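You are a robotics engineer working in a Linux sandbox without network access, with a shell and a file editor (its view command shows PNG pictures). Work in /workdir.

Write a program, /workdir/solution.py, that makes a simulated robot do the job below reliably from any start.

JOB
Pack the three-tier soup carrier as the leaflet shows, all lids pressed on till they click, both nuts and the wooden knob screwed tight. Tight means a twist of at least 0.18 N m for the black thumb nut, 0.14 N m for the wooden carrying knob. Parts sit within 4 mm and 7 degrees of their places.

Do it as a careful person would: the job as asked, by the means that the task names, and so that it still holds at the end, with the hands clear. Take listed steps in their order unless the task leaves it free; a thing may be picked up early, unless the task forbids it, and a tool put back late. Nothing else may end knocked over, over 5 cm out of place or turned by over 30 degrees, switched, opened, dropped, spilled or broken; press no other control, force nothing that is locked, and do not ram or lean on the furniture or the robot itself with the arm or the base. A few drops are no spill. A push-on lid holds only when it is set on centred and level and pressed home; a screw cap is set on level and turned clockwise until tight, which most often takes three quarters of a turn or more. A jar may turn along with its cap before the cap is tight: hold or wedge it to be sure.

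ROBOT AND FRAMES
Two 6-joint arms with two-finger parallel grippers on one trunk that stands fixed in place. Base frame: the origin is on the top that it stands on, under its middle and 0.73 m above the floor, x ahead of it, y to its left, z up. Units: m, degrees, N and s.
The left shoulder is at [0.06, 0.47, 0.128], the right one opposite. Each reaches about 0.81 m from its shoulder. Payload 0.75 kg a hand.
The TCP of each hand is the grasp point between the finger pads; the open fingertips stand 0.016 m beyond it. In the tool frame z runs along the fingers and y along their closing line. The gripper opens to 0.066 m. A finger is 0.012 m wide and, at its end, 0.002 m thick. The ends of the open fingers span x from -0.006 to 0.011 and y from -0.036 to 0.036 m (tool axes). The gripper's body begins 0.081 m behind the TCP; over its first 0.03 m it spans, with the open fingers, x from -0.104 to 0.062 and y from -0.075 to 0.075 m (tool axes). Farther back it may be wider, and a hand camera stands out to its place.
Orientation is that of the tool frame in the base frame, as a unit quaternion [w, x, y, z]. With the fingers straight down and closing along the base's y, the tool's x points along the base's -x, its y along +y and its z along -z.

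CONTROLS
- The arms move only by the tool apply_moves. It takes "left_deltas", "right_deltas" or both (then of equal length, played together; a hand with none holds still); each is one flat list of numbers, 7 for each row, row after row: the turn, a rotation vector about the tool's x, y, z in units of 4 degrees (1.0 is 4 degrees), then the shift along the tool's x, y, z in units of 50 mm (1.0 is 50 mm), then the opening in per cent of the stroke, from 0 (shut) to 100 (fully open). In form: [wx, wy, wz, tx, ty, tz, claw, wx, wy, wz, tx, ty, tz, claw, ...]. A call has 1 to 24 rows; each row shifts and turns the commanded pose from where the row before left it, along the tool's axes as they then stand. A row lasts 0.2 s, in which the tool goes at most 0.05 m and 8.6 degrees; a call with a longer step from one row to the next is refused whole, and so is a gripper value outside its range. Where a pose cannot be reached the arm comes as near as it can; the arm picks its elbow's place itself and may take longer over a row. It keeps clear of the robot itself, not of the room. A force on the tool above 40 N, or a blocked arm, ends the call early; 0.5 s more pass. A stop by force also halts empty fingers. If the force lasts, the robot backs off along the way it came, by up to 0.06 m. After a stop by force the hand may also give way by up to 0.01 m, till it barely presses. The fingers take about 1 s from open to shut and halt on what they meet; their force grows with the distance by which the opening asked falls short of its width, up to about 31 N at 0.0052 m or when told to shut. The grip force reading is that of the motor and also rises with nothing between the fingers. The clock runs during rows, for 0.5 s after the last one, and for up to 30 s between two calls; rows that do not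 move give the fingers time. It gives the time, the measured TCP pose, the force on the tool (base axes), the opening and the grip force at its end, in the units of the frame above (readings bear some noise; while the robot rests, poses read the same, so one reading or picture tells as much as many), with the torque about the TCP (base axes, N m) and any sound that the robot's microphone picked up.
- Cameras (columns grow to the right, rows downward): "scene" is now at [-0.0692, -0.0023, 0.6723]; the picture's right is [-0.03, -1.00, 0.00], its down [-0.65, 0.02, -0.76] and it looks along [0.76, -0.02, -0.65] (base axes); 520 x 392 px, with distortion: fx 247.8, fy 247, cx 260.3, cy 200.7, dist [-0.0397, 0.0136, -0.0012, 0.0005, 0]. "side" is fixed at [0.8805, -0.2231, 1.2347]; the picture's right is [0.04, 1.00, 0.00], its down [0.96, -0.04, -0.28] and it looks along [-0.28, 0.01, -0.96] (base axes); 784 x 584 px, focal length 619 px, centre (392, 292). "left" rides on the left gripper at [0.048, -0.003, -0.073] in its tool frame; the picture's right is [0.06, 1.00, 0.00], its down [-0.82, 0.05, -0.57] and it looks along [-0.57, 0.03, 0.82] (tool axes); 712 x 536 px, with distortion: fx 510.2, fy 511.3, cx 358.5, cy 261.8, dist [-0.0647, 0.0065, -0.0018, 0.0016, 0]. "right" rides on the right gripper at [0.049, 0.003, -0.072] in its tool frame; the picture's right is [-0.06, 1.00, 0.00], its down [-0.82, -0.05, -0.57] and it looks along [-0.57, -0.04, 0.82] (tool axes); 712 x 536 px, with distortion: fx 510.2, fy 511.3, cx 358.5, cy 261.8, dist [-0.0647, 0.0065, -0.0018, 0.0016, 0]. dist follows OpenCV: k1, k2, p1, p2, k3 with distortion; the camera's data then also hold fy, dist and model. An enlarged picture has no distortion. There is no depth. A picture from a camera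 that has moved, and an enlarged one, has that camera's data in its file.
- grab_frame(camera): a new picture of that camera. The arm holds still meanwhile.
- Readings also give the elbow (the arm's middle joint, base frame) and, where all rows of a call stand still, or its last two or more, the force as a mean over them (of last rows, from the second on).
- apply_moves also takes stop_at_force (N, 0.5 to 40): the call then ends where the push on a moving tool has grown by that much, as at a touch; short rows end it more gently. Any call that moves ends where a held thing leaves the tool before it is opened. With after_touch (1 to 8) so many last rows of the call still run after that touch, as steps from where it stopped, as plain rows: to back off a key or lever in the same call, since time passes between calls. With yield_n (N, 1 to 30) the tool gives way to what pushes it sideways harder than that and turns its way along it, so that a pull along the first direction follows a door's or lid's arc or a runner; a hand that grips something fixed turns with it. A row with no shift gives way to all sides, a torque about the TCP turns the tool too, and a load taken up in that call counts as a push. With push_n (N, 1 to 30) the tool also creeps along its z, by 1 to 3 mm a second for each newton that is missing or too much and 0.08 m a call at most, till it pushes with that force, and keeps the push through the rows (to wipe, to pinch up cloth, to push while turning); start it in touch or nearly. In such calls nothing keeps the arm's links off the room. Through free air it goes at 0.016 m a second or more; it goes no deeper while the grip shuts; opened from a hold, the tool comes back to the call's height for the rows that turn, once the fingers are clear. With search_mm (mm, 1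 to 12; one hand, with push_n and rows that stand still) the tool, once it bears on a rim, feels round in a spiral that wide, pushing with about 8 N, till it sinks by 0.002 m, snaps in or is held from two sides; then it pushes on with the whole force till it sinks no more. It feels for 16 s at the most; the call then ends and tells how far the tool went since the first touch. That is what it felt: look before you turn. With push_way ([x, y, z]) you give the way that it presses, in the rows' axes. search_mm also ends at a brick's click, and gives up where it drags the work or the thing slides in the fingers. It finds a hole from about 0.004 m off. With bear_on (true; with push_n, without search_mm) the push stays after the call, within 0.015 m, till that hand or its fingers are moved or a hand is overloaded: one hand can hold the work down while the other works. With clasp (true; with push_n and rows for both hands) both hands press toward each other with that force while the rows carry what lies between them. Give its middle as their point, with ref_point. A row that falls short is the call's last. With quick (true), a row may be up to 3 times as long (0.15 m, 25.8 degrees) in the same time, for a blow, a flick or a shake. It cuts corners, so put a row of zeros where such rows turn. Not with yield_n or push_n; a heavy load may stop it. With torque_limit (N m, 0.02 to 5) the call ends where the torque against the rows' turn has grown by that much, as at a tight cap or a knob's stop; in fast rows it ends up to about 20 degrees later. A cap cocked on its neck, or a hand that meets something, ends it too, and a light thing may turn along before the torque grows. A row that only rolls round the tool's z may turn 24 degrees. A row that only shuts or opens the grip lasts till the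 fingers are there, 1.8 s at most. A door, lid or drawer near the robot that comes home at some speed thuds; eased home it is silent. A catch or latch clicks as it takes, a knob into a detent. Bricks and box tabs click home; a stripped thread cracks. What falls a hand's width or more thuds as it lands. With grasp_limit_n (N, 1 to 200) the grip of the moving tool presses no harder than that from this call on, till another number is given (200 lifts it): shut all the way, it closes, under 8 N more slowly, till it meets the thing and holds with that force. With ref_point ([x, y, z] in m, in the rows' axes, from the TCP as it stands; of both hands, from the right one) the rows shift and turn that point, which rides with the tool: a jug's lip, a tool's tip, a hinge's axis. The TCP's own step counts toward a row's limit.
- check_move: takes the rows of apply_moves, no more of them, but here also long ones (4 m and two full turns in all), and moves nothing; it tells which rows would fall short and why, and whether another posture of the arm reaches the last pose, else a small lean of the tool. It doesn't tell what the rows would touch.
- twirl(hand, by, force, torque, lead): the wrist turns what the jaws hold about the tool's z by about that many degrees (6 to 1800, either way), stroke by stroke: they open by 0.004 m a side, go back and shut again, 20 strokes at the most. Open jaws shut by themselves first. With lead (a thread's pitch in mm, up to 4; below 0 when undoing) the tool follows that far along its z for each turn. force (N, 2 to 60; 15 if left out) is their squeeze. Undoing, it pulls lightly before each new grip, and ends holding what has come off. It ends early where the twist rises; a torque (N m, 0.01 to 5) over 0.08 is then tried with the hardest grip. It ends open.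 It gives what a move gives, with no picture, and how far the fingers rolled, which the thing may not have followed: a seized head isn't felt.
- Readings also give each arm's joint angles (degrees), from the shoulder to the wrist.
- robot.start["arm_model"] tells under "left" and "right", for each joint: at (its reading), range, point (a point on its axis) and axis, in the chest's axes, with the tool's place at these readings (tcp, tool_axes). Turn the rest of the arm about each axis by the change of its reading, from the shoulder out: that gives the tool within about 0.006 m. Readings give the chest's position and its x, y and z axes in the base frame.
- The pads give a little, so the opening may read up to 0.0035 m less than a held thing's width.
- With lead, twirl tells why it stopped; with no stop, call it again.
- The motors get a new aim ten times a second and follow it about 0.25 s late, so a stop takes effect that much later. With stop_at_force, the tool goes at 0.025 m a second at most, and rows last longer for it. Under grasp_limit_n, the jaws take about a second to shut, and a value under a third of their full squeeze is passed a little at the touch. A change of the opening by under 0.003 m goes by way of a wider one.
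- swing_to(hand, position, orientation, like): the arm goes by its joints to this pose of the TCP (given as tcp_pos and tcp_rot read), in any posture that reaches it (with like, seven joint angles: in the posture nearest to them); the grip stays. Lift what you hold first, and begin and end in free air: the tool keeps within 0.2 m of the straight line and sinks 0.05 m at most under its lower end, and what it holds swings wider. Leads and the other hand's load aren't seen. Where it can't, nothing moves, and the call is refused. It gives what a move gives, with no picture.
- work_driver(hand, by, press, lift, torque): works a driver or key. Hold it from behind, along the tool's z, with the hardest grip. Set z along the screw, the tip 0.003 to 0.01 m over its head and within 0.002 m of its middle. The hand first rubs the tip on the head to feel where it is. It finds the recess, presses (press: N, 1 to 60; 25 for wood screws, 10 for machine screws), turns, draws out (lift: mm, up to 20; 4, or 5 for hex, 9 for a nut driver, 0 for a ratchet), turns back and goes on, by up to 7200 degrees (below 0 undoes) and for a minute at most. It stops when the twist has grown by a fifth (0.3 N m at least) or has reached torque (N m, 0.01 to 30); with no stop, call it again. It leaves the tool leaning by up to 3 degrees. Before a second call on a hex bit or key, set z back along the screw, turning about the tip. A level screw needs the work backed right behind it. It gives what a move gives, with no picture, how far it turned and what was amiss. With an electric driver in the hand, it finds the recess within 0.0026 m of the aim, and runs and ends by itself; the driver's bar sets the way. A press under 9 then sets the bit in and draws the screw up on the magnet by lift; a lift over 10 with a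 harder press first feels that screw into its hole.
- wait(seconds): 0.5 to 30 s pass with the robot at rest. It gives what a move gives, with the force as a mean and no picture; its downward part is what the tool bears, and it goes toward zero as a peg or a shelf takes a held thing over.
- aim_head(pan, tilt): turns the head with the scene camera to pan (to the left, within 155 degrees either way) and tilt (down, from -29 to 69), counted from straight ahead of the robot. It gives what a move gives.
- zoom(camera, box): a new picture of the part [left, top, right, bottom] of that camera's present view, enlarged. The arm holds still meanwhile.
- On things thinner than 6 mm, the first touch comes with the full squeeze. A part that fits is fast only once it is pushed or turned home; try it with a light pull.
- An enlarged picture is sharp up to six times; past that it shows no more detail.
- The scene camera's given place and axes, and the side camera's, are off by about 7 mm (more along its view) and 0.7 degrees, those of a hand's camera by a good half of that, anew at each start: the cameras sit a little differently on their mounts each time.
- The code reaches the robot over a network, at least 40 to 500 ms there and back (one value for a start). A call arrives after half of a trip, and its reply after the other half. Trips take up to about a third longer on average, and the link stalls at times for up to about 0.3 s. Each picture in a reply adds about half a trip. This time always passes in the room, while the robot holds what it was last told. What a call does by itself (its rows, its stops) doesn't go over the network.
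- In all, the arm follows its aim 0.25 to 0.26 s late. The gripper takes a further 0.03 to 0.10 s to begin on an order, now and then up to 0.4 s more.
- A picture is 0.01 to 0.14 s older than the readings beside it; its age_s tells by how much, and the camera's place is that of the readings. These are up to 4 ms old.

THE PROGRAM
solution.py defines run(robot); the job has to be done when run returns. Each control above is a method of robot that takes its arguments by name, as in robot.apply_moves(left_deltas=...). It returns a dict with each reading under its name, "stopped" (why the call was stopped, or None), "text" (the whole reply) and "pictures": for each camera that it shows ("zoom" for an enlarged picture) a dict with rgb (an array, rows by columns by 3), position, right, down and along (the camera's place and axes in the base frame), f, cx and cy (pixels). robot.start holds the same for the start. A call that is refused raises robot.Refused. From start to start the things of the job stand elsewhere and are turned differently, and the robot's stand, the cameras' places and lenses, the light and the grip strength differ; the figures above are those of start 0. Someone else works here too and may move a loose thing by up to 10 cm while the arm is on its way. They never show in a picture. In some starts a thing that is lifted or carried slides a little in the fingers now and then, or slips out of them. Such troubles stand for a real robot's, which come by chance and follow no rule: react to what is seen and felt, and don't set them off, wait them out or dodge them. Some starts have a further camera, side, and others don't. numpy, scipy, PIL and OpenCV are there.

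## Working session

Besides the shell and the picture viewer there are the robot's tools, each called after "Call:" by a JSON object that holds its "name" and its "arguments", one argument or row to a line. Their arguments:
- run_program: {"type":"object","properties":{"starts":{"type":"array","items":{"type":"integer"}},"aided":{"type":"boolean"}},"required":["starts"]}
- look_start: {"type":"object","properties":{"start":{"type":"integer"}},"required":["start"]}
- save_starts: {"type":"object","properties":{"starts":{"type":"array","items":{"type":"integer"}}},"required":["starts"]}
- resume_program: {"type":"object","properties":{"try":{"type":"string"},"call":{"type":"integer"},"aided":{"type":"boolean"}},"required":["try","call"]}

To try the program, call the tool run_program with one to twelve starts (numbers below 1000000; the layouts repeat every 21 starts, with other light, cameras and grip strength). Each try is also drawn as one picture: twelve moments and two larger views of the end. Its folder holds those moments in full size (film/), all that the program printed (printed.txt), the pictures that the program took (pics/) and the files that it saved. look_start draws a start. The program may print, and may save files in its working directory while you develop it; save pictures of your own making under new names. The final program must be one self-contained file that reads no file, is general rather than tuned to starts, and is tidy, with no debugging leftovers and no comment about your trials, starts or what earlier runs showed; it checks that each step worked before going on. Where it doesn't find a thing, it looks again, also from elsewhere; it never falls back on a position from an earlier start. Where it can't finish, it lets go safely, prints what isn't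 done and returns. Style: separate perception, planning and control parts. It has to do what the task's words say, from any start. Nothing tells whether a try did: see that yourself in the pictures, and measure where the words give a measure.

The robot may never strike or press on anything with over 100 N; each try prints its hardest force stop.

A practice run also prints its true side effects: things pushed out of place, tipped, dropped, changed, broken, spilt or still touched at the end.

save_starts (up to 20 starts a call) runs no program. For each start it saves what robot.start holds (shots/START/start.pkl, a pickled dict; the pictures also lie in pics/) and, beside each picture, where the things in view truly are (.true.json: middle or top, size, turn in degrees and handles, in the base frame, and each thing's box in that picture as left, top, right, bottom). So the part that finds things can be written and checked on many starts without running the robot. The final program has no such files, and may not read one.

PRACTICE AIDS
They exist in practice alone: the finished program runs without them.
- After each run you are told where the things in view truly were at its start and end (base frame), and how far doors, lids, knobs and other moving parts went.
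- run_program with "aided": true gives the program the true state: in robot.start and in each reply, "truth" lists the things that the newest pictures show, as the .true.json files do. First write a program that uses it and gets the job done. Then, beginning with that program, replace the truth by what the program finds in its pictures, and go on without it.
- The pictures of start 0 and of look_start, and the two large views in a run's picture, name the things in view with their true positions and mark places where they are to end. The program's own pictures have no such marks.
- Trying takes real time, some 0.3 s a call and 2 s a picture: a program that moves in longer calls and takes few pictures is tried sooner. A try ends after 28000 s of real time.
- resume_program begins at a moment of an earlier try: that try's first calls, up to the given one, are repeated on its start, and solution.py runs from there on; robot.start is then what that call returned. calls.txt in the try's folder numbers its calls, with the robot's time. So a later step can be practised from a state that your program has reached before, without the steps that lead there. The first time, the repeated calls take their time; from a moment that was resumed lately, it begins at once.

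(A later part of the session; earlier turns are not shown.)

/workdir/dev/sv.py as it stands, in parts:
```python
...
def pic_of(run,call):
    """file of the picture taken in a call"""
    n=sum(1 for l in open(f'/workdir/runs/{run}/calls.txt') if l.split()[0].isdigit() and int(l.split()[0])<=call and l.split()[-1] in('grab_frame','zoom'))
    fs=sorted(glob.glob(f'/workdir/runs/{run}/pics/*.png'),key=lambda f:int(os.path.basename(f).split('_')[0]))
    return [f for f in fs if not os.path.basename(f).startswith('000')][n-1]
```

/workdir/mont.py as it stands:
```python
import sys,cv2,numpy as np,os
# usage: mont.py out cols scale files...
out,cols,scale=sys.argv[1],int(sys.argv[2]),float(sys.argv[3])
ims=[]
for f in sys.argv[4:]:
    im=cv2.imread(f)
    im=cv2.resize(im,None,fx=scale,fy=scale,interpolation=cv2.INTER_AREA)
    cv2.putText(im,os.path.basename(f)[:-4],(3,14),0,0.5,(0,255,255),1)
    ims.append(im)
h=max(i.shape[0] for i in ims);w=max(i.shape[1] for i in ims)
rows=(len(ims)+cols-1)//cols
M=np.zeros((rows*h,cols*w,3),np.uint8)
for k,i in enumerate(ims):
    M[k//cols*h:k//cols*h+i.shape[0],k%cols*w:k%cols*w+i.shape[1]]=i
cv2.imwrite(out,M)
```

```bash
cd /workdir && W=170 ./lr 040 69 314 463; echo; W=170 ./lr 040 73 456 490
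```

```text
314 TRIAL 119 frame
314 MOVE spoon left pitch 38 at [3.3 -0.0 136.9] cost 0.3/6.4 [483.2 250.9 9.3] tilt 1 -> [331.2 -91.7 20.2] SEAT
316 see left spoon ok q0.57 v0.76 s2.8 [0.4 2.0 2.3 0.1 -1.0 -0.8] +3
320 fingers [4.9]
322 see left spoon BAD q0.00 v0.00 s0.0 [0.0 0.0 0.0 0.0 0.0 0.0] +1
323 see scene spoon ok q0.65 v1.00 s1.8 [3.2 1.1 -2.3 -0.3 0.5 4.5] +4
324 see right spoon ok q0.75 v0.60 s2.3 [0.8 0.0 -0.3 0.2 -0.4 -4.1] +2
324 INHAND [-0.1 -0.5 -0.5 0.3 -0.1 0.0] [0.4 0.5 0.5]
328 see left spoon BAD q0.00 v0.00 s0.0 [0.0 0.0 0.0 0.0 0.0 0.0] +2
329 see scene spoon ok q0.83 v0.65 s1.9 [-0.7 0.3 -0.3 0.8 0.3 1.7] +5
330 see right spoon ok q0.60 v1.00 s1.7 [0.8 -1.1 0.0 -0.4 -0.0 -0.4] +5 yoke q0.49 v0.69 s1
330 INHAND [0.1 -0.4 -0.7 0.1 -0.6 1.2] [0.3 0.3 0.3]
333 see left spoon BAD q0.00 v0.00 s0.0 [0.0 0.0 0.0 0.0 0.0 0.0] +2
334 see scene spoon ok q0.83 v0.60 s1.4 [0.3 0.0 -0.7 0.2 0.1 0.9] +5
335 see right spoon ok q0.68 v1.00 s2.9 [0.5 -0.5 0.6 0.1 -0.0 -1.7] +4 yoke q0.48 v0.74 s4
335 INHAND [0.3 -0.5 -0.2 -0.0 -0.7 0.6] [0.5 0.3 0.3]
337 see left spoon BAD q0.00 v0.00 s0.0 [0.0 0.0 0.0 0.0 0.0 0.0] +2
338 see scene spoon ok q0.80 v0.59 s1.5 [0.0 0.2 -0.8 0.3 0.2 0.5] +5
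339 see right spoon ok q0.67 v1.00 s2.1 [0.5 0.1 -0.7 -0.2 -0.3 0.3] +6
339 INHAND [0.4 -0.5 -0.4 -0.1 -0.7 1.2] [0.3 0.3 0.2]
343 settle 4 [1.1 -0.2 4.9] -> [-0.2 0.3 -0.3]
344 sink 6.1 [0.9 -0.2 -4.8] F [0.3 0.9 2.1]
345 sink 1.4 [0.1 -0.3 -2.1] F [-1.7 4.7 0.3]
346 see left spoon BAD q0.00 v0.00 s0.0 [0.0 0.0 0.0 0.0 0.0 0.0] +2
347 see scene spoon BAD q0.45 v0.54 s2.1 [1.3 5.5 0.5 2.0 -0.6 1.4] +3
348 see right spoon ok q0.76 v0.93 s2.8 [2.0 5.8 0.7 2.1 -0.8 3.1] +6
348 INHAND [1.8 -5.8 0.4 -2.3 -1.2 4.2] [0.8 2.4 0.4]
349 sink -7.5 [0.3 0.3 8.3] F [4.4 -14.2 0.4]
349 gate False [3.1 4.3 4.8 1.4 -1.1 3.4]
351 see left spoon BAD q0.00 v0.00 s0.0 [0.0 0.0 0.0 0.0 0.0 0.0] +2
352 see scene spoon faint q0.44 v0.57 s2.3 [-0.3 1.6 0.3 -0.2 0.2 0.3] +5
353 see right spoon ok q0.75 v1.00 s3.7 [-2.8 -4.4 -0.2 -1.4 1.0 -7.7] +5
353 INHAND [2.6 -2.2 0.2 -0.5 -1.4 -3.3] [1.8 3.8 0.5]
355 see left spoon BAD q0.00 v0.00 s0.0 [0.0 0.0 0.0 0.0 0.0 0.0] +2
356 see scene spoon ok q0.62 v0.63 s3.1 [-3.3 6.7 0.6 0.3 0.2 0.1] +5
357 see right spoon ok q0.81 v1.00 s2.0 [7.1 2.1 0.6 0.9 -1.4 -2.2] +5
357 INHAND [3.9 -11.4 0.8 -2.2 -1.1 -5.2] [0.8 2.5 0.4]
362 settle 5 [5.2 9.5 5.4] -> [0.4 0.2 1.1]
363 sink 7.6 [0.7 -0.4 -5.7] F [-0.6 1.5 2.4]
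364 sink 1.9 [-0.0 -0.5 -1.1] F [-0.6 0.2 2.7]
365 see left spoon BAD q0.00 v0.00 s0.0 [0.0 0.0 0.0 0.0 0.0 0.0] +2
366 see scene spoon ok q0.50 v0.60 s3.2 [-0.8 -12.1 0.3 -4.7 0.2 -3.5] +3
367 see right spoon ok q0.77 v1.00 s1.7 [-1.7 -0.6 0.0 0.1 0.7 -0.6] +6
367 INHAND [-0.2 1.5 0.0 2.9 0.5 -8.3] [0.3 0.4 0.3]
368 sink -6.9 [0.5 0.4 7.3] F [4.1 -13.9 0.1]
368 gate False [0.2 -12.8 4.5 -5.1 0.2 -3.7]
370 see left spoon BAD q0.00 v0.00 s0.0 [0.0 0.0 0.0 0.0 0.0 0.0] +2
371 see scene spoon faint q0.42 v0.59 s0.6 [-0.4 0.2 0.1 0.1 0.1 -0.4] +3
372 see right spoon ok q0.74 v1.00 s2.2 [1.0 -0.9 0.2 0.4 -1.1 4.0] +4
372 INHAND [-1.1 1.6 -0.0 1.8 1.3 -4.9] [0.7 1.6 0.5]
374 see left spoon BAD q0.00 v0.00 s0.0 [0.0 0.0 0.0 0.0 0.0 0.0] +2
375 see scene spoon ok q0.71 v0.60 s3.3 [-0.0 1.2 -1.2 1.6 0.7 6.4] +3
376 see right spoon ok q0.84 v1.00 s2.0 [-0.6 -1.3 0.8 -0.1 0.8 1.4] +5 yoke q0.47 v0.72 s3
376 INHAND [0.2 0.8 -0.3 0.8 -0.4 2.7] [0.3 0.3 0.3]
379 settle 3 [1.0 -12.4 4.3] -> [-0.1 0.4 -0.7]
380 sink 5.8 [-0.0 -0.4 -5.9] F [-2.0 7.9 -1.3]
381 see left spoon BAD q0.00 v0.00 s0.0 [0.0 0.0 0.0 0.0 0.0 0.0] +2
382 see scene spoon BAD q0.36 v0.54 s2.2 [1.8 6.2 0.2 2.4 -0.8 1.9] +3
383 see right spoon ok q0.70 v0.92 s3.7 [3.0 11.3 -1.7 3.6 -0.9 2.0] +6
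383 INHAND [3.5 -7.6 -0.8 -2.6 -1.8 4.7] [0.7 2.1 0.4]
384 sink -8.6 [0.4 0.3 7.6] F [2.9 -7.6 -3.0]
384 gate False [2.8 8.4 2.8 3.2 -1.1 2.2]
386 see left spoon BAD q0.00 v0.00 s0.0 [0.0 0.0 0.0 0.0 0.0 0.0] +2
387 see scene spoon BAD q0.38 v0.59 s1.8 [-0.1 -0.6 0.5 0.2 -0.1 -1.8] +5
388 see right spoon ok q0.71 v1.00 s2.9 [-5.8 -2.2 1.3 -0.8 2.3 -6.0] +5
388 INHAND [6.8 -2.5 0.6 -0.6 -3.0 -1.4] [1.9 4.0 0.5]
390 see left spoon BAD q0.00 v0.00 s0.0 [0.0 0.0 0.0 0.0 0.0 0.0] +2
391 see scene spoon ok q0.65 v0.63 s2.9 [-1.6 2.7 0.5 -1.3 -0.5 -0.3] +5
392 see right spoon ok q0.81 v1.00 s2.2 [8.3 3.3 0.8 1.0 -1.6 -2.2] +5
392 INHAND [4.4 -11.0 1.1 -1.7 -1.2 -3.7] [0.8 2.5 0.4]
398 settle 6 [5.9 10.4 5.8] -> [0.4 -0.3 -0.0]
399 sink 6.4 [0.2 -0.5 -5.8] F [-0.9 1.1 1.7]
400 sink 0.7 [0.1 -0.0 -0.3] F [-0.1 2.3 1.8]
401 see left spoon BAD q0.00 v0.00 s0.0 [0.0 0.0 0.0 0.0 0.0 0.0] +2
402 see scene spoon ok q0.75 v0.59 s3.5 [-2.7 -12.0 -0.4 -2.0 0.5 5.5] +3
403 see right spoon ok q0.80 v1.00 s2.2 [0.6 -1.3 -0.7 -0.2 0.2 1.8] +5
403 INHAND [0.2 0.6 -0.5 0.4 -0.5 3.4] [0.3 0.4 0.3]
404 sink -8.2 [0.5 0.8 7.3] F [3.5 -10.9 -0.3]
404 gate False [-1.5 -11.9 3.1 -2.6 0.3 7.1]
406 see left spoon BAD q0.00 v0.00 s0.0 [0.0 0.0 0.0 0.0 0.0 0.0] +2
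407 see scene spoon ok q0.79 v0.59 s0.5 [-0.5 -0.2 0.8 -0.2 -0.0 -0.3] +3
408 see right spoon ok q0.74 v1.00 s1.9 [0.4 -0.1 0.5 -0.1 0.2 0.6] +5
408 INHAND [-0.2 0.5 -0.3 0.6 -0.5 3.7] [0.3 0.4 0.2]
410 see left spoon BAD q0.00 v0.00 s0.0 [0.0 0.0 0.0 0.0 0.0 0.0] +2
411 see scene spoon ok q0.83 v0.58 s0.7 [-1.3 0.4 1.5 0.0 0.1 -0.2] +3
412 see right spoon ok q0.82 v1.00 s1.7 [-0.6 -0.8 0.5 -0.2 -0.0 0.4] +5 yoke q0.44 v0.70 s3
412 INHAND [0.2 0.7 -0.2 0.6 -0.5 3.8] [0.3 0.3 0.2]
417 settle 5 [-1.9 -12.2 4.3] -> [0.1 0.0 0.3]
418 sink 6.8 [-0.1 -0.2 -6.1] F [-0.5 2.3 1.1]
419 see left spoon BAD q0.00 v0.00 s0.0 [0.0 0.0 0.0 0.0 0.0 0.0] +2
420 see scene spoon BAD q0.40 v0.55 s2.8 [2.5 5.8 0.2 1.8 -0.9 1.9] +5
421 see right spoon ok q0.72 v0.94 s4.0 [2.9 11.0 -1.7 3.6 -1.1 3.5] +6
421 INHAND [3.7 -7.8 -0.7 -2.9 -1.8 7.2] [0.7 2.1 0.4]
422 sink -8.0 [0.1 0.4 8.4] F [4.4 -12.5 -0.8]
422 gate False [4.1 7.3 4.3 3.0 -1.3 3.7]
424 see left spoon BAD q0.00 v0.00 s0.0 [0.0 0.0 0.0 0.0 0.0 0.0] +2
425 see scene spoon faint q0.43 v0.59 s2.8 [-0.7 -1.8 -0.1 -1.8 0.6 -0.3] +5
426 see right spoon ok q0.77 v1.00 s4.3 [-4.5 -1.7 0.9 -0.4 1.4 -8.9] +4
426 INHAND [5.5 -2.0 0.1 -0.2 -2.1 -1.8] [1.9 3.9 0.5]
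428 see left spoon BAD q0.00 v0.00 s0.0 [0.0 0.0 0.0 0.0 0.0 0.0] +2
429 see scene spoon ok q0.59 v0.64 s3.1 [-2.5 4.4 0.8 -0.6 -0.2 -0.5] +5
430 see right spoon ok q0.82 v1.00 s2.2 [8.0 2.6 1.0 0.9 -1.3 -1.8] +5
430 INHAND [4.6 -10.6 1.0 -1.4 -1.2 -3.8] [0.8 2.6 0.4]
437 settle 7 [5.3 9.0 6.1] -> [0.1 -0.3 -0.1]
438 sink 6.3 [0.6 -0.1 -6.0] F [-1.5 4.9 1.3]
439 see left spoon BAD q0.00 v0.00 s0.0 [0.0 0.0 0.0 0.0 0.0 0.0] +2
440 see scene spoon ok q0.75 v0.60 s3.6 [-2.4 -11.6 -1.1 -1.6 0.5 5.4] +3
441 see right spoon ok q0.81 v1.00 s2.3 [0.6 -1.8 -0.3 -0.2 0.0 1.7] +6
441 INHAND [0.5 0.2 -0.4 0.2 -0.6 2.9] [0.3 0.3 0.3]
442 sink -8.3 [0.1 0.4 7.1] F [3.3 -9.8 -1.8]
442 gate False [-0.2 -11.5 2.8 -2.2 0.3 6.9]
444 see left spoon BAD q0.00 v0.00 s0.0 [0.0 0.0 0.0 0.0 0.0 0.0] +2
445 see scene spoon ok q0.79 v0.61 s0.5 [-0.3 -0.3 0.6 -0.2 -0.0 -0.2] +3
446 see right spoon ok q0.60 v1.00 s1.4 [0.1 0.5 0.1 -0.0 -0.0 -0.7] +5
446 INHAND [0.1 0.3 -0.2 0.3 -0.5 2.1] [0.4 0.4 0.3]
448 see left spoon BAD q0.00 v0.00 s0.0 [0.0 0.0 0.0 0.0 0.0 0.0] +2
449 see scene spoon ok q0.80 v0.60 s0.6 [-0.4 0.3 0.5 0.0 0.0 0.1] +3
450 see right spoon ok q0.78 v1.00 s1.6 [-0.2 -0.7 -0.0 -0.1 0.0 0.7] +5
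450 INHAND [0.1 0.4 -0.4 0.4 -0.5 2.9] [0.3 0.3 0.2]
451 settle 1 [1.4 -11.6 3.6] -> [0.3 -0.1 -0.5]
452 sink 6.0 [0.1 -0.7 -6.9] F [-1.8 8.3 -1.2]
453 see left spoon BAD q0.00 v0.00 s0.0 [0.0 0.0 0.0 0.0 0.0 0.0] +3
454 see scene spoon ok q0.77 v0.52 s0.8 [0.3 0.2 -0.3 0.4 -0.1 0.1] +4
455 see right spoon ok q0.65 v0.94 s3.3 [0.7 3.2 0.7 -0.1 -0.1 1.4] +6
455 INHAND [0.3 0.1 0.9 0.1 -0.5 4.3] [0.3 0.4 0.3]
455 gate True [-0.4 -0.2 -3.3 0.7 -0.2 1.3]
456 settle 1 [-0.3 -0.2 18.7] -> [-0.0 0.4 -1.0]
456 letgo [-0.0 0.4 11.0] tilt 0
461 see left spoon ok q0.53 v0.77 s1.0 [0.5 -0.8 -0.6 0.9 -0.5 0.9] +3 yoke q0.61 v0.46 s6
462 see right spoon ok q0.63 v0.74 s2.3 [0.3 4.4 0.3 0.3 0.4 -0.3] +6
463 SEAT spoon False [-0.9 0.2 0.7 1.1 -0.2 0.6]
463 SEAT spoon True [-0.9 0.2 0.7 1.1 -0.2 0.6]
463 TRIAL 119 spoon holder
463 MOVE spoon left pitch 45 at [-4.2 0.0 147.5] cost 3.4/6.0 [330.4 -91.4 9.0] tilt 1 -> [483.6 251.1 13.1] SEAT

456 SEAT yoke False [0.7 0.1 0.8 1.2 -0.7 0.5]
456 SEAT yoke True [0.7 0.1 0.8 1.2 -0.7 0.5]
456 TRIAL 119 frame
456 MOVE spoon left pitch 30 at [-2.3 0.0 137.0] cost 0.3/5.5 [542.8 180.7 9.3] tilt 1 -> [361.7 -78.9 20.3] SEAT
458 see left spoon ok q0.59 v0.76 s2.7 [0.2 2.3 2.0 -0.1 -0.9 -0.4] +3
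462 fingers [5.0]
464 see left spoon BAD q0.00 v0.00 s0.0 [0.0 0.0 0.0 0.0 0.0 0.0] +0
465 see scene spoon ok q0.61 v1.00 s1.7 [-4.3 -2.3 -2.8 -1.0 3.9 0.9] +2
466 see right spoon ok q0.54 v0.49 s4.3 [5.5 0.6 -2.7 0.2 -1.9 -0.7] +1
466 INHAND [2.1 -1.8 -2.4 -1.8 -0.9 -0.3] [0.6 0.5 0.6]
469 see left spoon BAD q0.00 v0.00 s0.0 [0.0 0.0 0.0 0.0 0.0 0.0] +3
470 see scene spoon BAD q0.54 v0.93 s6.5 [-2.3 3.8 3.2 1.5 -0.2 -8.9] +6 yoke q0.46 v0.42 s1
471 see right spoon ok q0.61 v1.00 s4.4 [0.2 7.0 -0.3 0.9 -0.1 -4.6] +5
472 see left spoon BAD q0.00 v0.00 s0.0 [0.0 0.0 0.0 0.0 0.0 0.0] +3
473 see scene spoon ok q0.63 v0.92 s1.7 [-0.8 -0.0 0.4 0.6 -0.2 -7.6] +6 yoke q0.45 v0.43 s1
474 see right spoon ok q0.57 v1.00 s2.7 [-0.1 -0.4 1.6 -0.1 0.4 1.7] +5
474 INHAND [-0.4 0.8 -0.0 -0.6 0.0 -10.7] [0.3 0.3 0.3]
477 see left spoon BAD q0.00 v0.00 s0.0 [0.0 0.0 0.0 0.0 0.0 0.0] +1
478 see scene spoon ok q0.52 v0.93 s1.2 [-1.0 0.6 0.6 0.4 0.1 -0.7] +5
479 see right spoon ok q0.50 v1.00 s2.6 [1.4 -1.4 1.3 -0.1 0.1 0.2] +5
479 INHAND [-0.8 1.0 0.5 -0.5 0.3 -11.2] [0.4 0.3 0.3]
481 see left spoon BAD q0.00 v0.00 s0.0 [0.0 0.0 0.0 0.0 0.0 0.0] +1
482 see scene spoon ok q0.55 v0.93 s1.4 [-1.4 0.3 1.8 -0.1 0.1 -0.7] +5
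483 see right spoon ok q0.55 v1.00 s1.3 [0.3 -1.5 0.5 -0.1 -0.2 -0.0] +5
483 INHAND [-0.6 1.0 0.6 -0.5 0.3 -11.8] [0.3 0.3 0.2]
483 UNABLE there is no room for the arm as the spoon lies in the hand ['grope', 'f', 'pass_gate', 'hover']
484 fingers [5.0]
485 TEXT apply_moves ['the left forearm leant on something, up to 35 N', 'hardest press of base, trunk or arm so far: 39 N', 'stopped in row 7 (left hand): the arm was bl
485 UNABLE stopped in row 7 (left hand): the arm was blocked (upper arm on something outside)
486 TEXT apply_moves ['the left forearm leant on something, up to 20 N', 'hardest press of base, trunk or arm so far: 39 N']
486 fingers [5.0]
487 TEXT swing_to ['the left forearm leant on something, up to 19 N', 'hardest press of base, trunk or arm so far: 39 N']
488 TEXT apply_moves ['the left forearm leant on something, up to 16 N', 'hardest press of base, trunk or arm so far: 39 N']
489 TEXT apply_moves ['hardest press of base, trunk or arm so far: 39 N']
490 TEXT apply_moves ['hardest press of base, trunk or arm so far: 39 N']
```

```bash
cd /workdir && cat dev/crops.py | head -40; ls runs/040_start69/ov | head -3; python mont.py /tmp/m.png 3 0.8 runs/040_start69/ov/{338,339,347,348,356,357}.jpg; cat src/j_looking.py
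```

```text
from sv import *
def crops(W,V,middle,half,draw=(),out='/tmp/m.png',size=220,cols=6,most=12):
    ims=[]
    for v in V:
        W.enter(v)
        if not v.visible(middle[None],[])[0]: continue
        c=v.project(middle);r=half*v.f/v.depth(middle);k=size/2/r
        M=np.array([[k,0,size/2-k*c[0]],[0,k,size/2-k*c[1]]]);im=cv2.warpAffine(v.rgb[...,::-1].copy(),M,(size,size),flags=cv2.INTER_CUBIC)
        p=Patch.__new__(Patch);p.view,p.pose,p.rgb,p.f,p.centre=v,v.pose,v.rgb,v.f,v.centre
        for kind,pose in draw:
            for x,y in np.rint(p.outline(kind.shape,pose,[],6/k)[1]@M[:,:2].T+M[:,2]).astype(int):
                if 0<=x<size and 0<=y<size: im[y,x]=(0,255,0)
        cv2.putText(im,os.path.basename(v.file)[:-4],(2,12),0,.4,(0,255,255));ims.append(im)
    ims=ims[:most];ims+=[ims[0]*0]*(-len(ims)%cols);cv2.imwrite(out,np.vstack([np.hstack(ims[i:i+cols]) for i in range(0,len(ims),cols)]))
100.jpg
103.jpg
104.jpg
from i_control import *

# =============================================================================
# Control: looking
# =============================================================================

HEAD_TILT = 48
# The middles and half widths of the parts of the table of which the head takes enlarged pictures.
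TILES = (((0.57, 0.33), 0.25), ((0.57, 0), 0.23), ((0.57, -0.33), 0.25), ((0.31, 0.3), 0.26), ((0.31, -0.3), 0.26))
# Where the right hand goes for the survey and where it looks from there; the left one mirrors it.
LOOKOUTS = (((0.32, -0.42), (0.43, -0.46)), ((0.445, -0.436), (0.62, -0.42)), ((0.5, -0.35), (0.42, -0.15)),
            ((0.43, -0.28), (0.62, -0.18)), ((0.45, -0.2), (0.5, -0.4)), ((0.33, -0.17), (0.6, 0.0)),
            ((0.32, -0.21), (0.4, -0.05)), ((0.29, -0.34), (0.33, -0.28)))
LOOKOUT_HEIGHT = 0.26
MISSING, DISPUTED, SURE = range(3)


def lookout(place, target):
    """The tool pose over a place from which the hand's camera looks at a spot of the table."""
    way = np.subtract(target, place)
    pitch = np.arctan2(norm(way) + 0.048, LOOKOUT_HEIGHT + 0.073) - CAMERA_PITCH
    return make_pose([*place, LOOKOUT_HEIGHT], rot_z(np.arctan2(way[1], way[0])) @ rot_y(np.pi - pitch))


def own_lookout(hand, place, target):
    """The right hand's lookout, or its mirror image for the left."""
    return lookout(*np.multiply([place, target], [1, -np.sign(hand.arm.chain.shoulder[1])]))


def lookouts_on(hand, spot):
    """Yields lookouts on a spot of the table from the hand's side, the steepest first."""
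    shoulder = hand.arm.chain.shoulder[:2]
    for back, turn in itertools.product((0.1, 0.18, 0.26), (0, 0.3, -0.3)):
        reach = np.clip(norm(spot - shoulder) - back, 0.25, 0.52)
        yield lookout(shoulder + rot_z(turn)[:2, :2] @ unit(spot - shoulder) * reach, spot)


class Looker:
    """Takes pictures, from wherever they are needed, and hands them to the world."""

    def __init__(self, driver):
        self.driver, self.world, self.busy, self.strays = driver, driver.world, set(), set()
        driver.call("aim_head", pan=0, tilt=HEAD_TILT)
        self.frames = {camera: self.picture(camera) for camera in self.world.cameras.values()}
        self.head = self.world.cameras["scene"]
        self.head.relative = self.frames[self.head].pose

    def picture(self, camera, box=None):
        reply = self.driver.call("zoom", camera=camera.name, box=box) if box else self.driver.call("grab_frame", camera=camera.name)
        picture, arm = reply["pictures"]["zoom" if box else camera.name], camera.parent
        if arm:
            q = arm.chain.joints(camera.tool_at(read_camera_pose(picture), self.driver.reading[f"{camera.name}_tcp_pos"]))
            self.world.filter.move(arm, arm.q if q is None else q, arm.opening)
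        return View(picture, camera, {side: (arm.q, arm.opening) for side, arm in self.world.arms.items()})

    def preview(self, camera):
        """An old picture of the camera, set to where the camera is now."""
        view = self.frames[camera]
        view.postures = {}
        self.world.enter(view)
        return view

    def close_up(self, camera, middle, half_width):
        view = self.preview(camera)
        half = view.size / 2 * np.clip(half_width * view.f / view.depth(middle) / view.centre[0], 1 / 6, 1)
        centre = np.clip(view.project(middle), half, view.size - half)
        return self.picture(camera, np.r_[centre - half, centre + half].astype(int).tolist() if half[0] < 0.4 * view.size[0] else None)

    def look(self, thing, hand, all_eyes=False):
        """Looks at a thing and those around it, with the hand's camera or all; tells how far it is borne out.

        For a loose thing in its plain view, the hand's camera has the last word.
        """
        own = self.world.cameras[hand.side]
        confirmed, absent, verdicts = set(), set(), []
        for camera in [own, *(other for other in self.frames if other is not own)]:
            wanted = all_eyes or thing not in confirmed
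            if camera is own or wanted and self.world.shown_share(self.preview(camera), thing) > 0.1:
                view = self.picture(own) if camera is own else self.close_up(camera, thing.middle, 0.13)
                self.world.enter(view)
                near = [other for other in self.world.known() if other.kind not in (BOARD, LEAFLET, RESTS) and (
                    other is thing or norm(other.middle - thing.middle) < 0.2 and self.world.guise(view, other))]
                fits = self.world.observe(view, near, thing)
                verdicts.append(fits[thing])
                confirmed |= {other for other in near if fits[other].passable}
                absent |= {other for other in near if fits[other].absent and not other.parent}
                if camera is own and thing not in confirmed and not thing.parent and fits[thing].seen > 0.6:
                    break
        self.strays = (self.strays | absent) - confirmed
        if thing not in confirmed:
            return MISSING
        return SURE if verdicts[0].passable or all(fit.passable or fit.seen < 0.8 for fit in verdicts) else DISPUTED

    def park(self, hand):
        self.driver.travel(hand, own_lookout(hand, (0.35, -0.41), (0.43, -0.1)))
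        self.busy.discard(hand)

    def use(self, hand):
        """Gets the other hand out of this one's way."""
        for other in self.busy - {hand}:
            self.park(other)
        self.busy.add(hand)

    def watch(self, hand):
        """Takes the other hand to where it sees this one's work anew."""
        for other in set(self.driver.hands.values()) - {hand}:
            self.busy.add(other)
            self.go_to_any(other, watchpoints(self.world, other.arm, hand.held))

    def go_to_any(self, hand, poses):
        """Takes the open hand to the first of the poses that it can get to; tells whether there was one."""
        hand.opening = FULL_OPENING
        for pose in poses:
            with contextlib.suppress(Unable):
                self.driver.travel(hand, pose)
                return True
        return False

    def tour(self, scatter=0.0):
        """Pictures of the whole table by the hands' cameras, from lookouts that are shifted at random by about scatter."""
        views = []
        for hand in (hand for hand in self.driver.hands.values() if not hand.held):
            self.use(hand)
            views += [self.picture(self.world.cameras[hand.side]) for pair in CHANCE.normal(LOOKOUTS, scatter)
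                      if self.go_to_any(hand, [own_lookout(hand, *pair)])]
            self.park(hand)
        return views

    def tiles(self):
        return [self.close_up(self.head, np.array([*middle, 0.02]), half_width) for middle, half_width in TILES]

    def seek(self, thing):
        """Seeks a thing all over the table, from other places each time."""
        self.world.complete(self.tour(0.03) + self.tiles())
        if not thing.found:
            raise Unable(f"the {thing.name} is nowhere to be seen")

    def find_again(self, thing):
        """Seeks a lost thing: near where it last was at first, and then everywhere."""
        middle = thing.last_spot
        self.strays.discard(thing)
        views, spots = [], middle[:2] + grid([-1.5] * 2, [1.5] * 2, 1) * SEARCH_CELL
        for hand in sorted(self.driver.hands.values(), key=lambda hand: norm(hand.arm.chain.shoulder - middle)):
            self.use(hand)
            if self.go_to_any(hand, lookouts_on(hand, middle[:2])):
                views += [self.picture(self.world.cameras[hand.side]), self.close_up(self.head, middle, 0.2)]
                self.world.complete(views, spots)
                if thing.found:
                    return
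        self.seek(thing)

    def survey(self):
        """Looks over the whole table with all cameras, and finds the things on it."""
        for hand in self.driver.hands.values():
            self.driver.lift(hand, LOOKOUT_HEIGHT)
            self.park(hand)
        overview, views = self.picture(self.head), self.tiles()
        spots = grid([0.3, -0.5, -MM], [0.7, 0.5, MM], 0.01)
        self.head.table_colour = table_colour([overview, *views], spots)
        self.world.sketch(overview, views)
        views += self.tour()
        for camera in (self.world.cameras[side] for side in SIDES):
            camera.table_colour = table_colour([view for view in views if view.camera is camera], spots)
        with self.world.looking_back():
            self.world.calibrate(views)
            self.world.review(views)
        self.world.complete(views)
```

View /tmp/m.png

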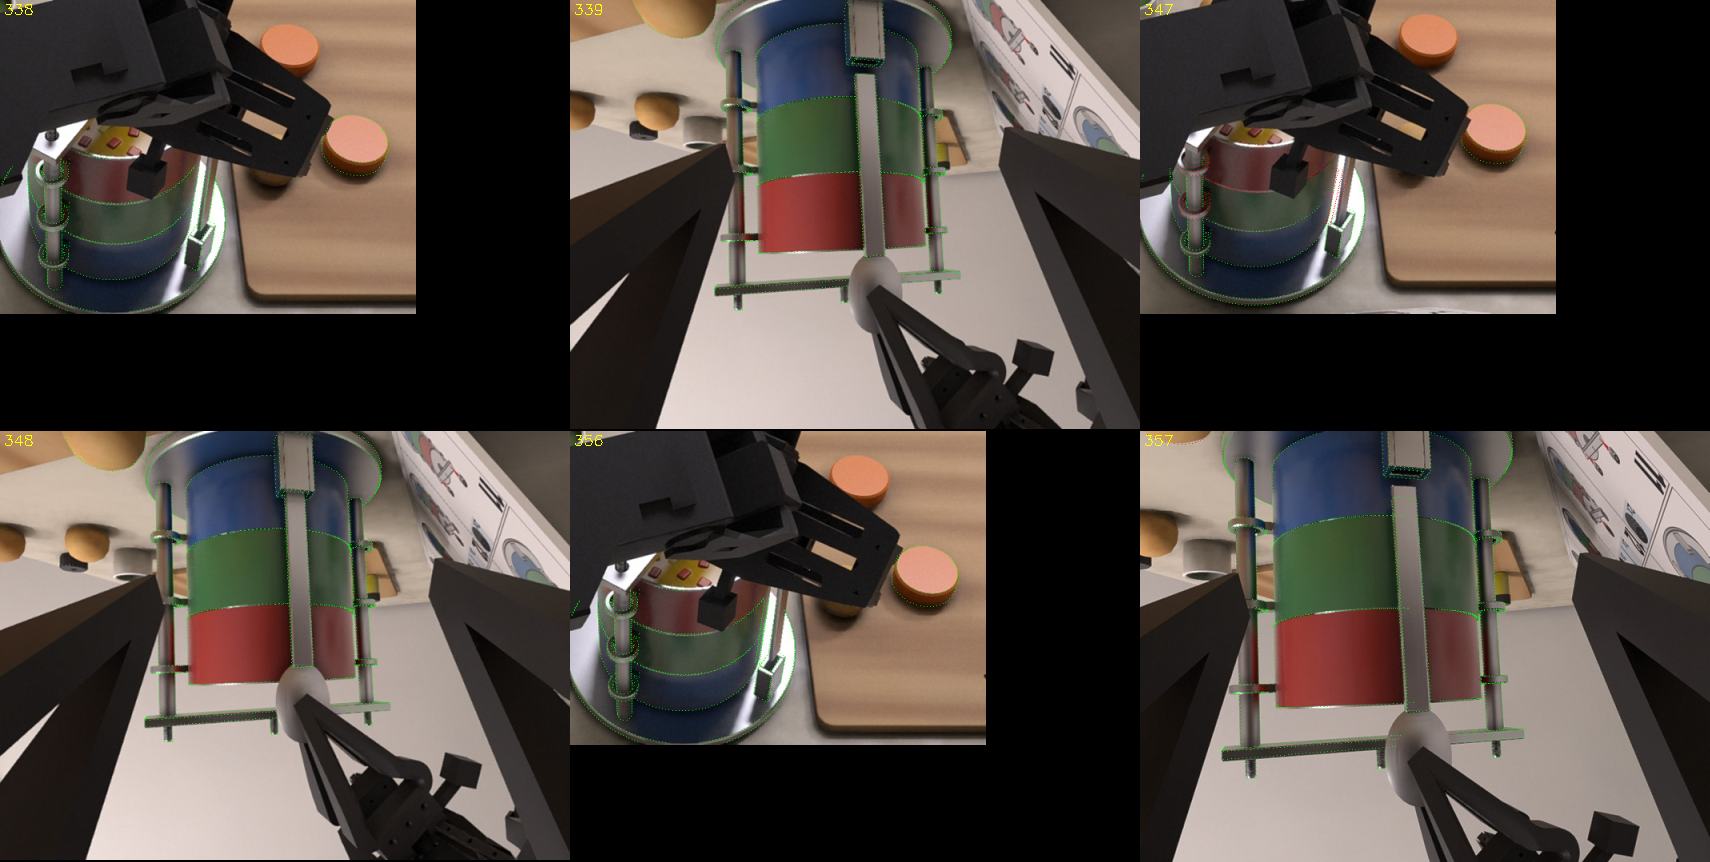

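```bash
cd /workdir && cat dev/sv.py | head -40; cat > /tmp/z.py <<'E'
from sv import *
ims=[]
for c in (338,347,352,356,366,382,454):
    f=pic_of('040_start69',c); print(c,f)
E
./py /tmp/z.py
```

```text
"""survey views of a run"""
from rv import *
def pic(run,job,f):
    W=job.world;p=json.load(open(f[:-3]+'json'));p['rgb']=cv2.imread(f)[...,::-1]
    cam=os.path.basename(f)[:-4].split('_')[1];c=W.cameras['scene' if cam=='zoom' else cam];a=c.parent
    post={s:(b.q,FULL_OPENING) for s,b in W.arms.items()}
    if a: post[cam]=(a.chain.joints(read_camera_pose(p)@inverse(c.read_mount)),FULL_OPENING)
    v=View(p,c,post);v.file=f;return v
def views(run,job,a=14,b=55):
    fs=[f for f in sorted(glob.glob(f'/workdir/runs/{run}/pics/*.png'),key=lambda f:int(os.path.basename(f).split('_')[0])) if a<=int(os.path.basename(f).split('_')[0])<=b and 'scene' not in f]
    return [pic(run,job,f) for f in fs]
def pic_of(run,call):
    """file of the picture taken in a call"""
    n=sum(1 for l in open(f'/workdir/runs/{run}/calls.txt') if l.split()[0].isdigit() and int(l.split()[0])<=call and l.split()[-1] in('grab_frame','zoom'))
    fs=sorted(glob.glob(f'/workdir/runs/{run}/pics/*.png'),key=lambda f:int(os.path.basename(f).split('_')[0]))
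    return [f for f in fs if not os.path.basename(f).startswith('000')][n-1]
338 /workdir/runs/040_start69/pics/376_zoom.png
347 /workdir/runs/040_start69/pics/385_zoom.png
352 /workdir/runs/040_start69/pics/390_zoom.png
356 /workdir/runs/040_start69/pics/395_zoom.png
366 /workdir/runs/040_start69/pics/405_zoom.png
382 /workdir/runs/040_start69/pics/421_zoom.png
454 /workdir/runs/040_start69/pics/496_zoom.png
```

```bash
cd /workdir && cat > /tmp/z.py <<'E'
from sv import *
ims=[]
for c in (338,347,352,366,382,454):
    im=cv2.imread(pic_of('040_start69',c))[170:350,200:300]
    im=cv2.resize(im,None,fx=3,fy=3,interpolation=cv2.INTER_CUBIC);cv2.putText(im,str(c),(2,14),0,.5,(0,255,255));ims.append(im)
i2=[]
for c in (339,348,353,367,383,455):
    im=cv2.imread(pic_of('040_start69',c))[0:150,320:420]
    im=cv2.resize(im,None,fx=3,fy=3,interpolation=cv2.INTER_CUBIC);cv2.putText(im,str(c),(2,14),0,.5,(0,255,255));i2.append(im)
cv2.imwrite('/tmp/m.png',np.vstack([np.hstack(ims),np.hstack(i2)]))
E
./py /tmp/z.py
```

```text
(no output)
```

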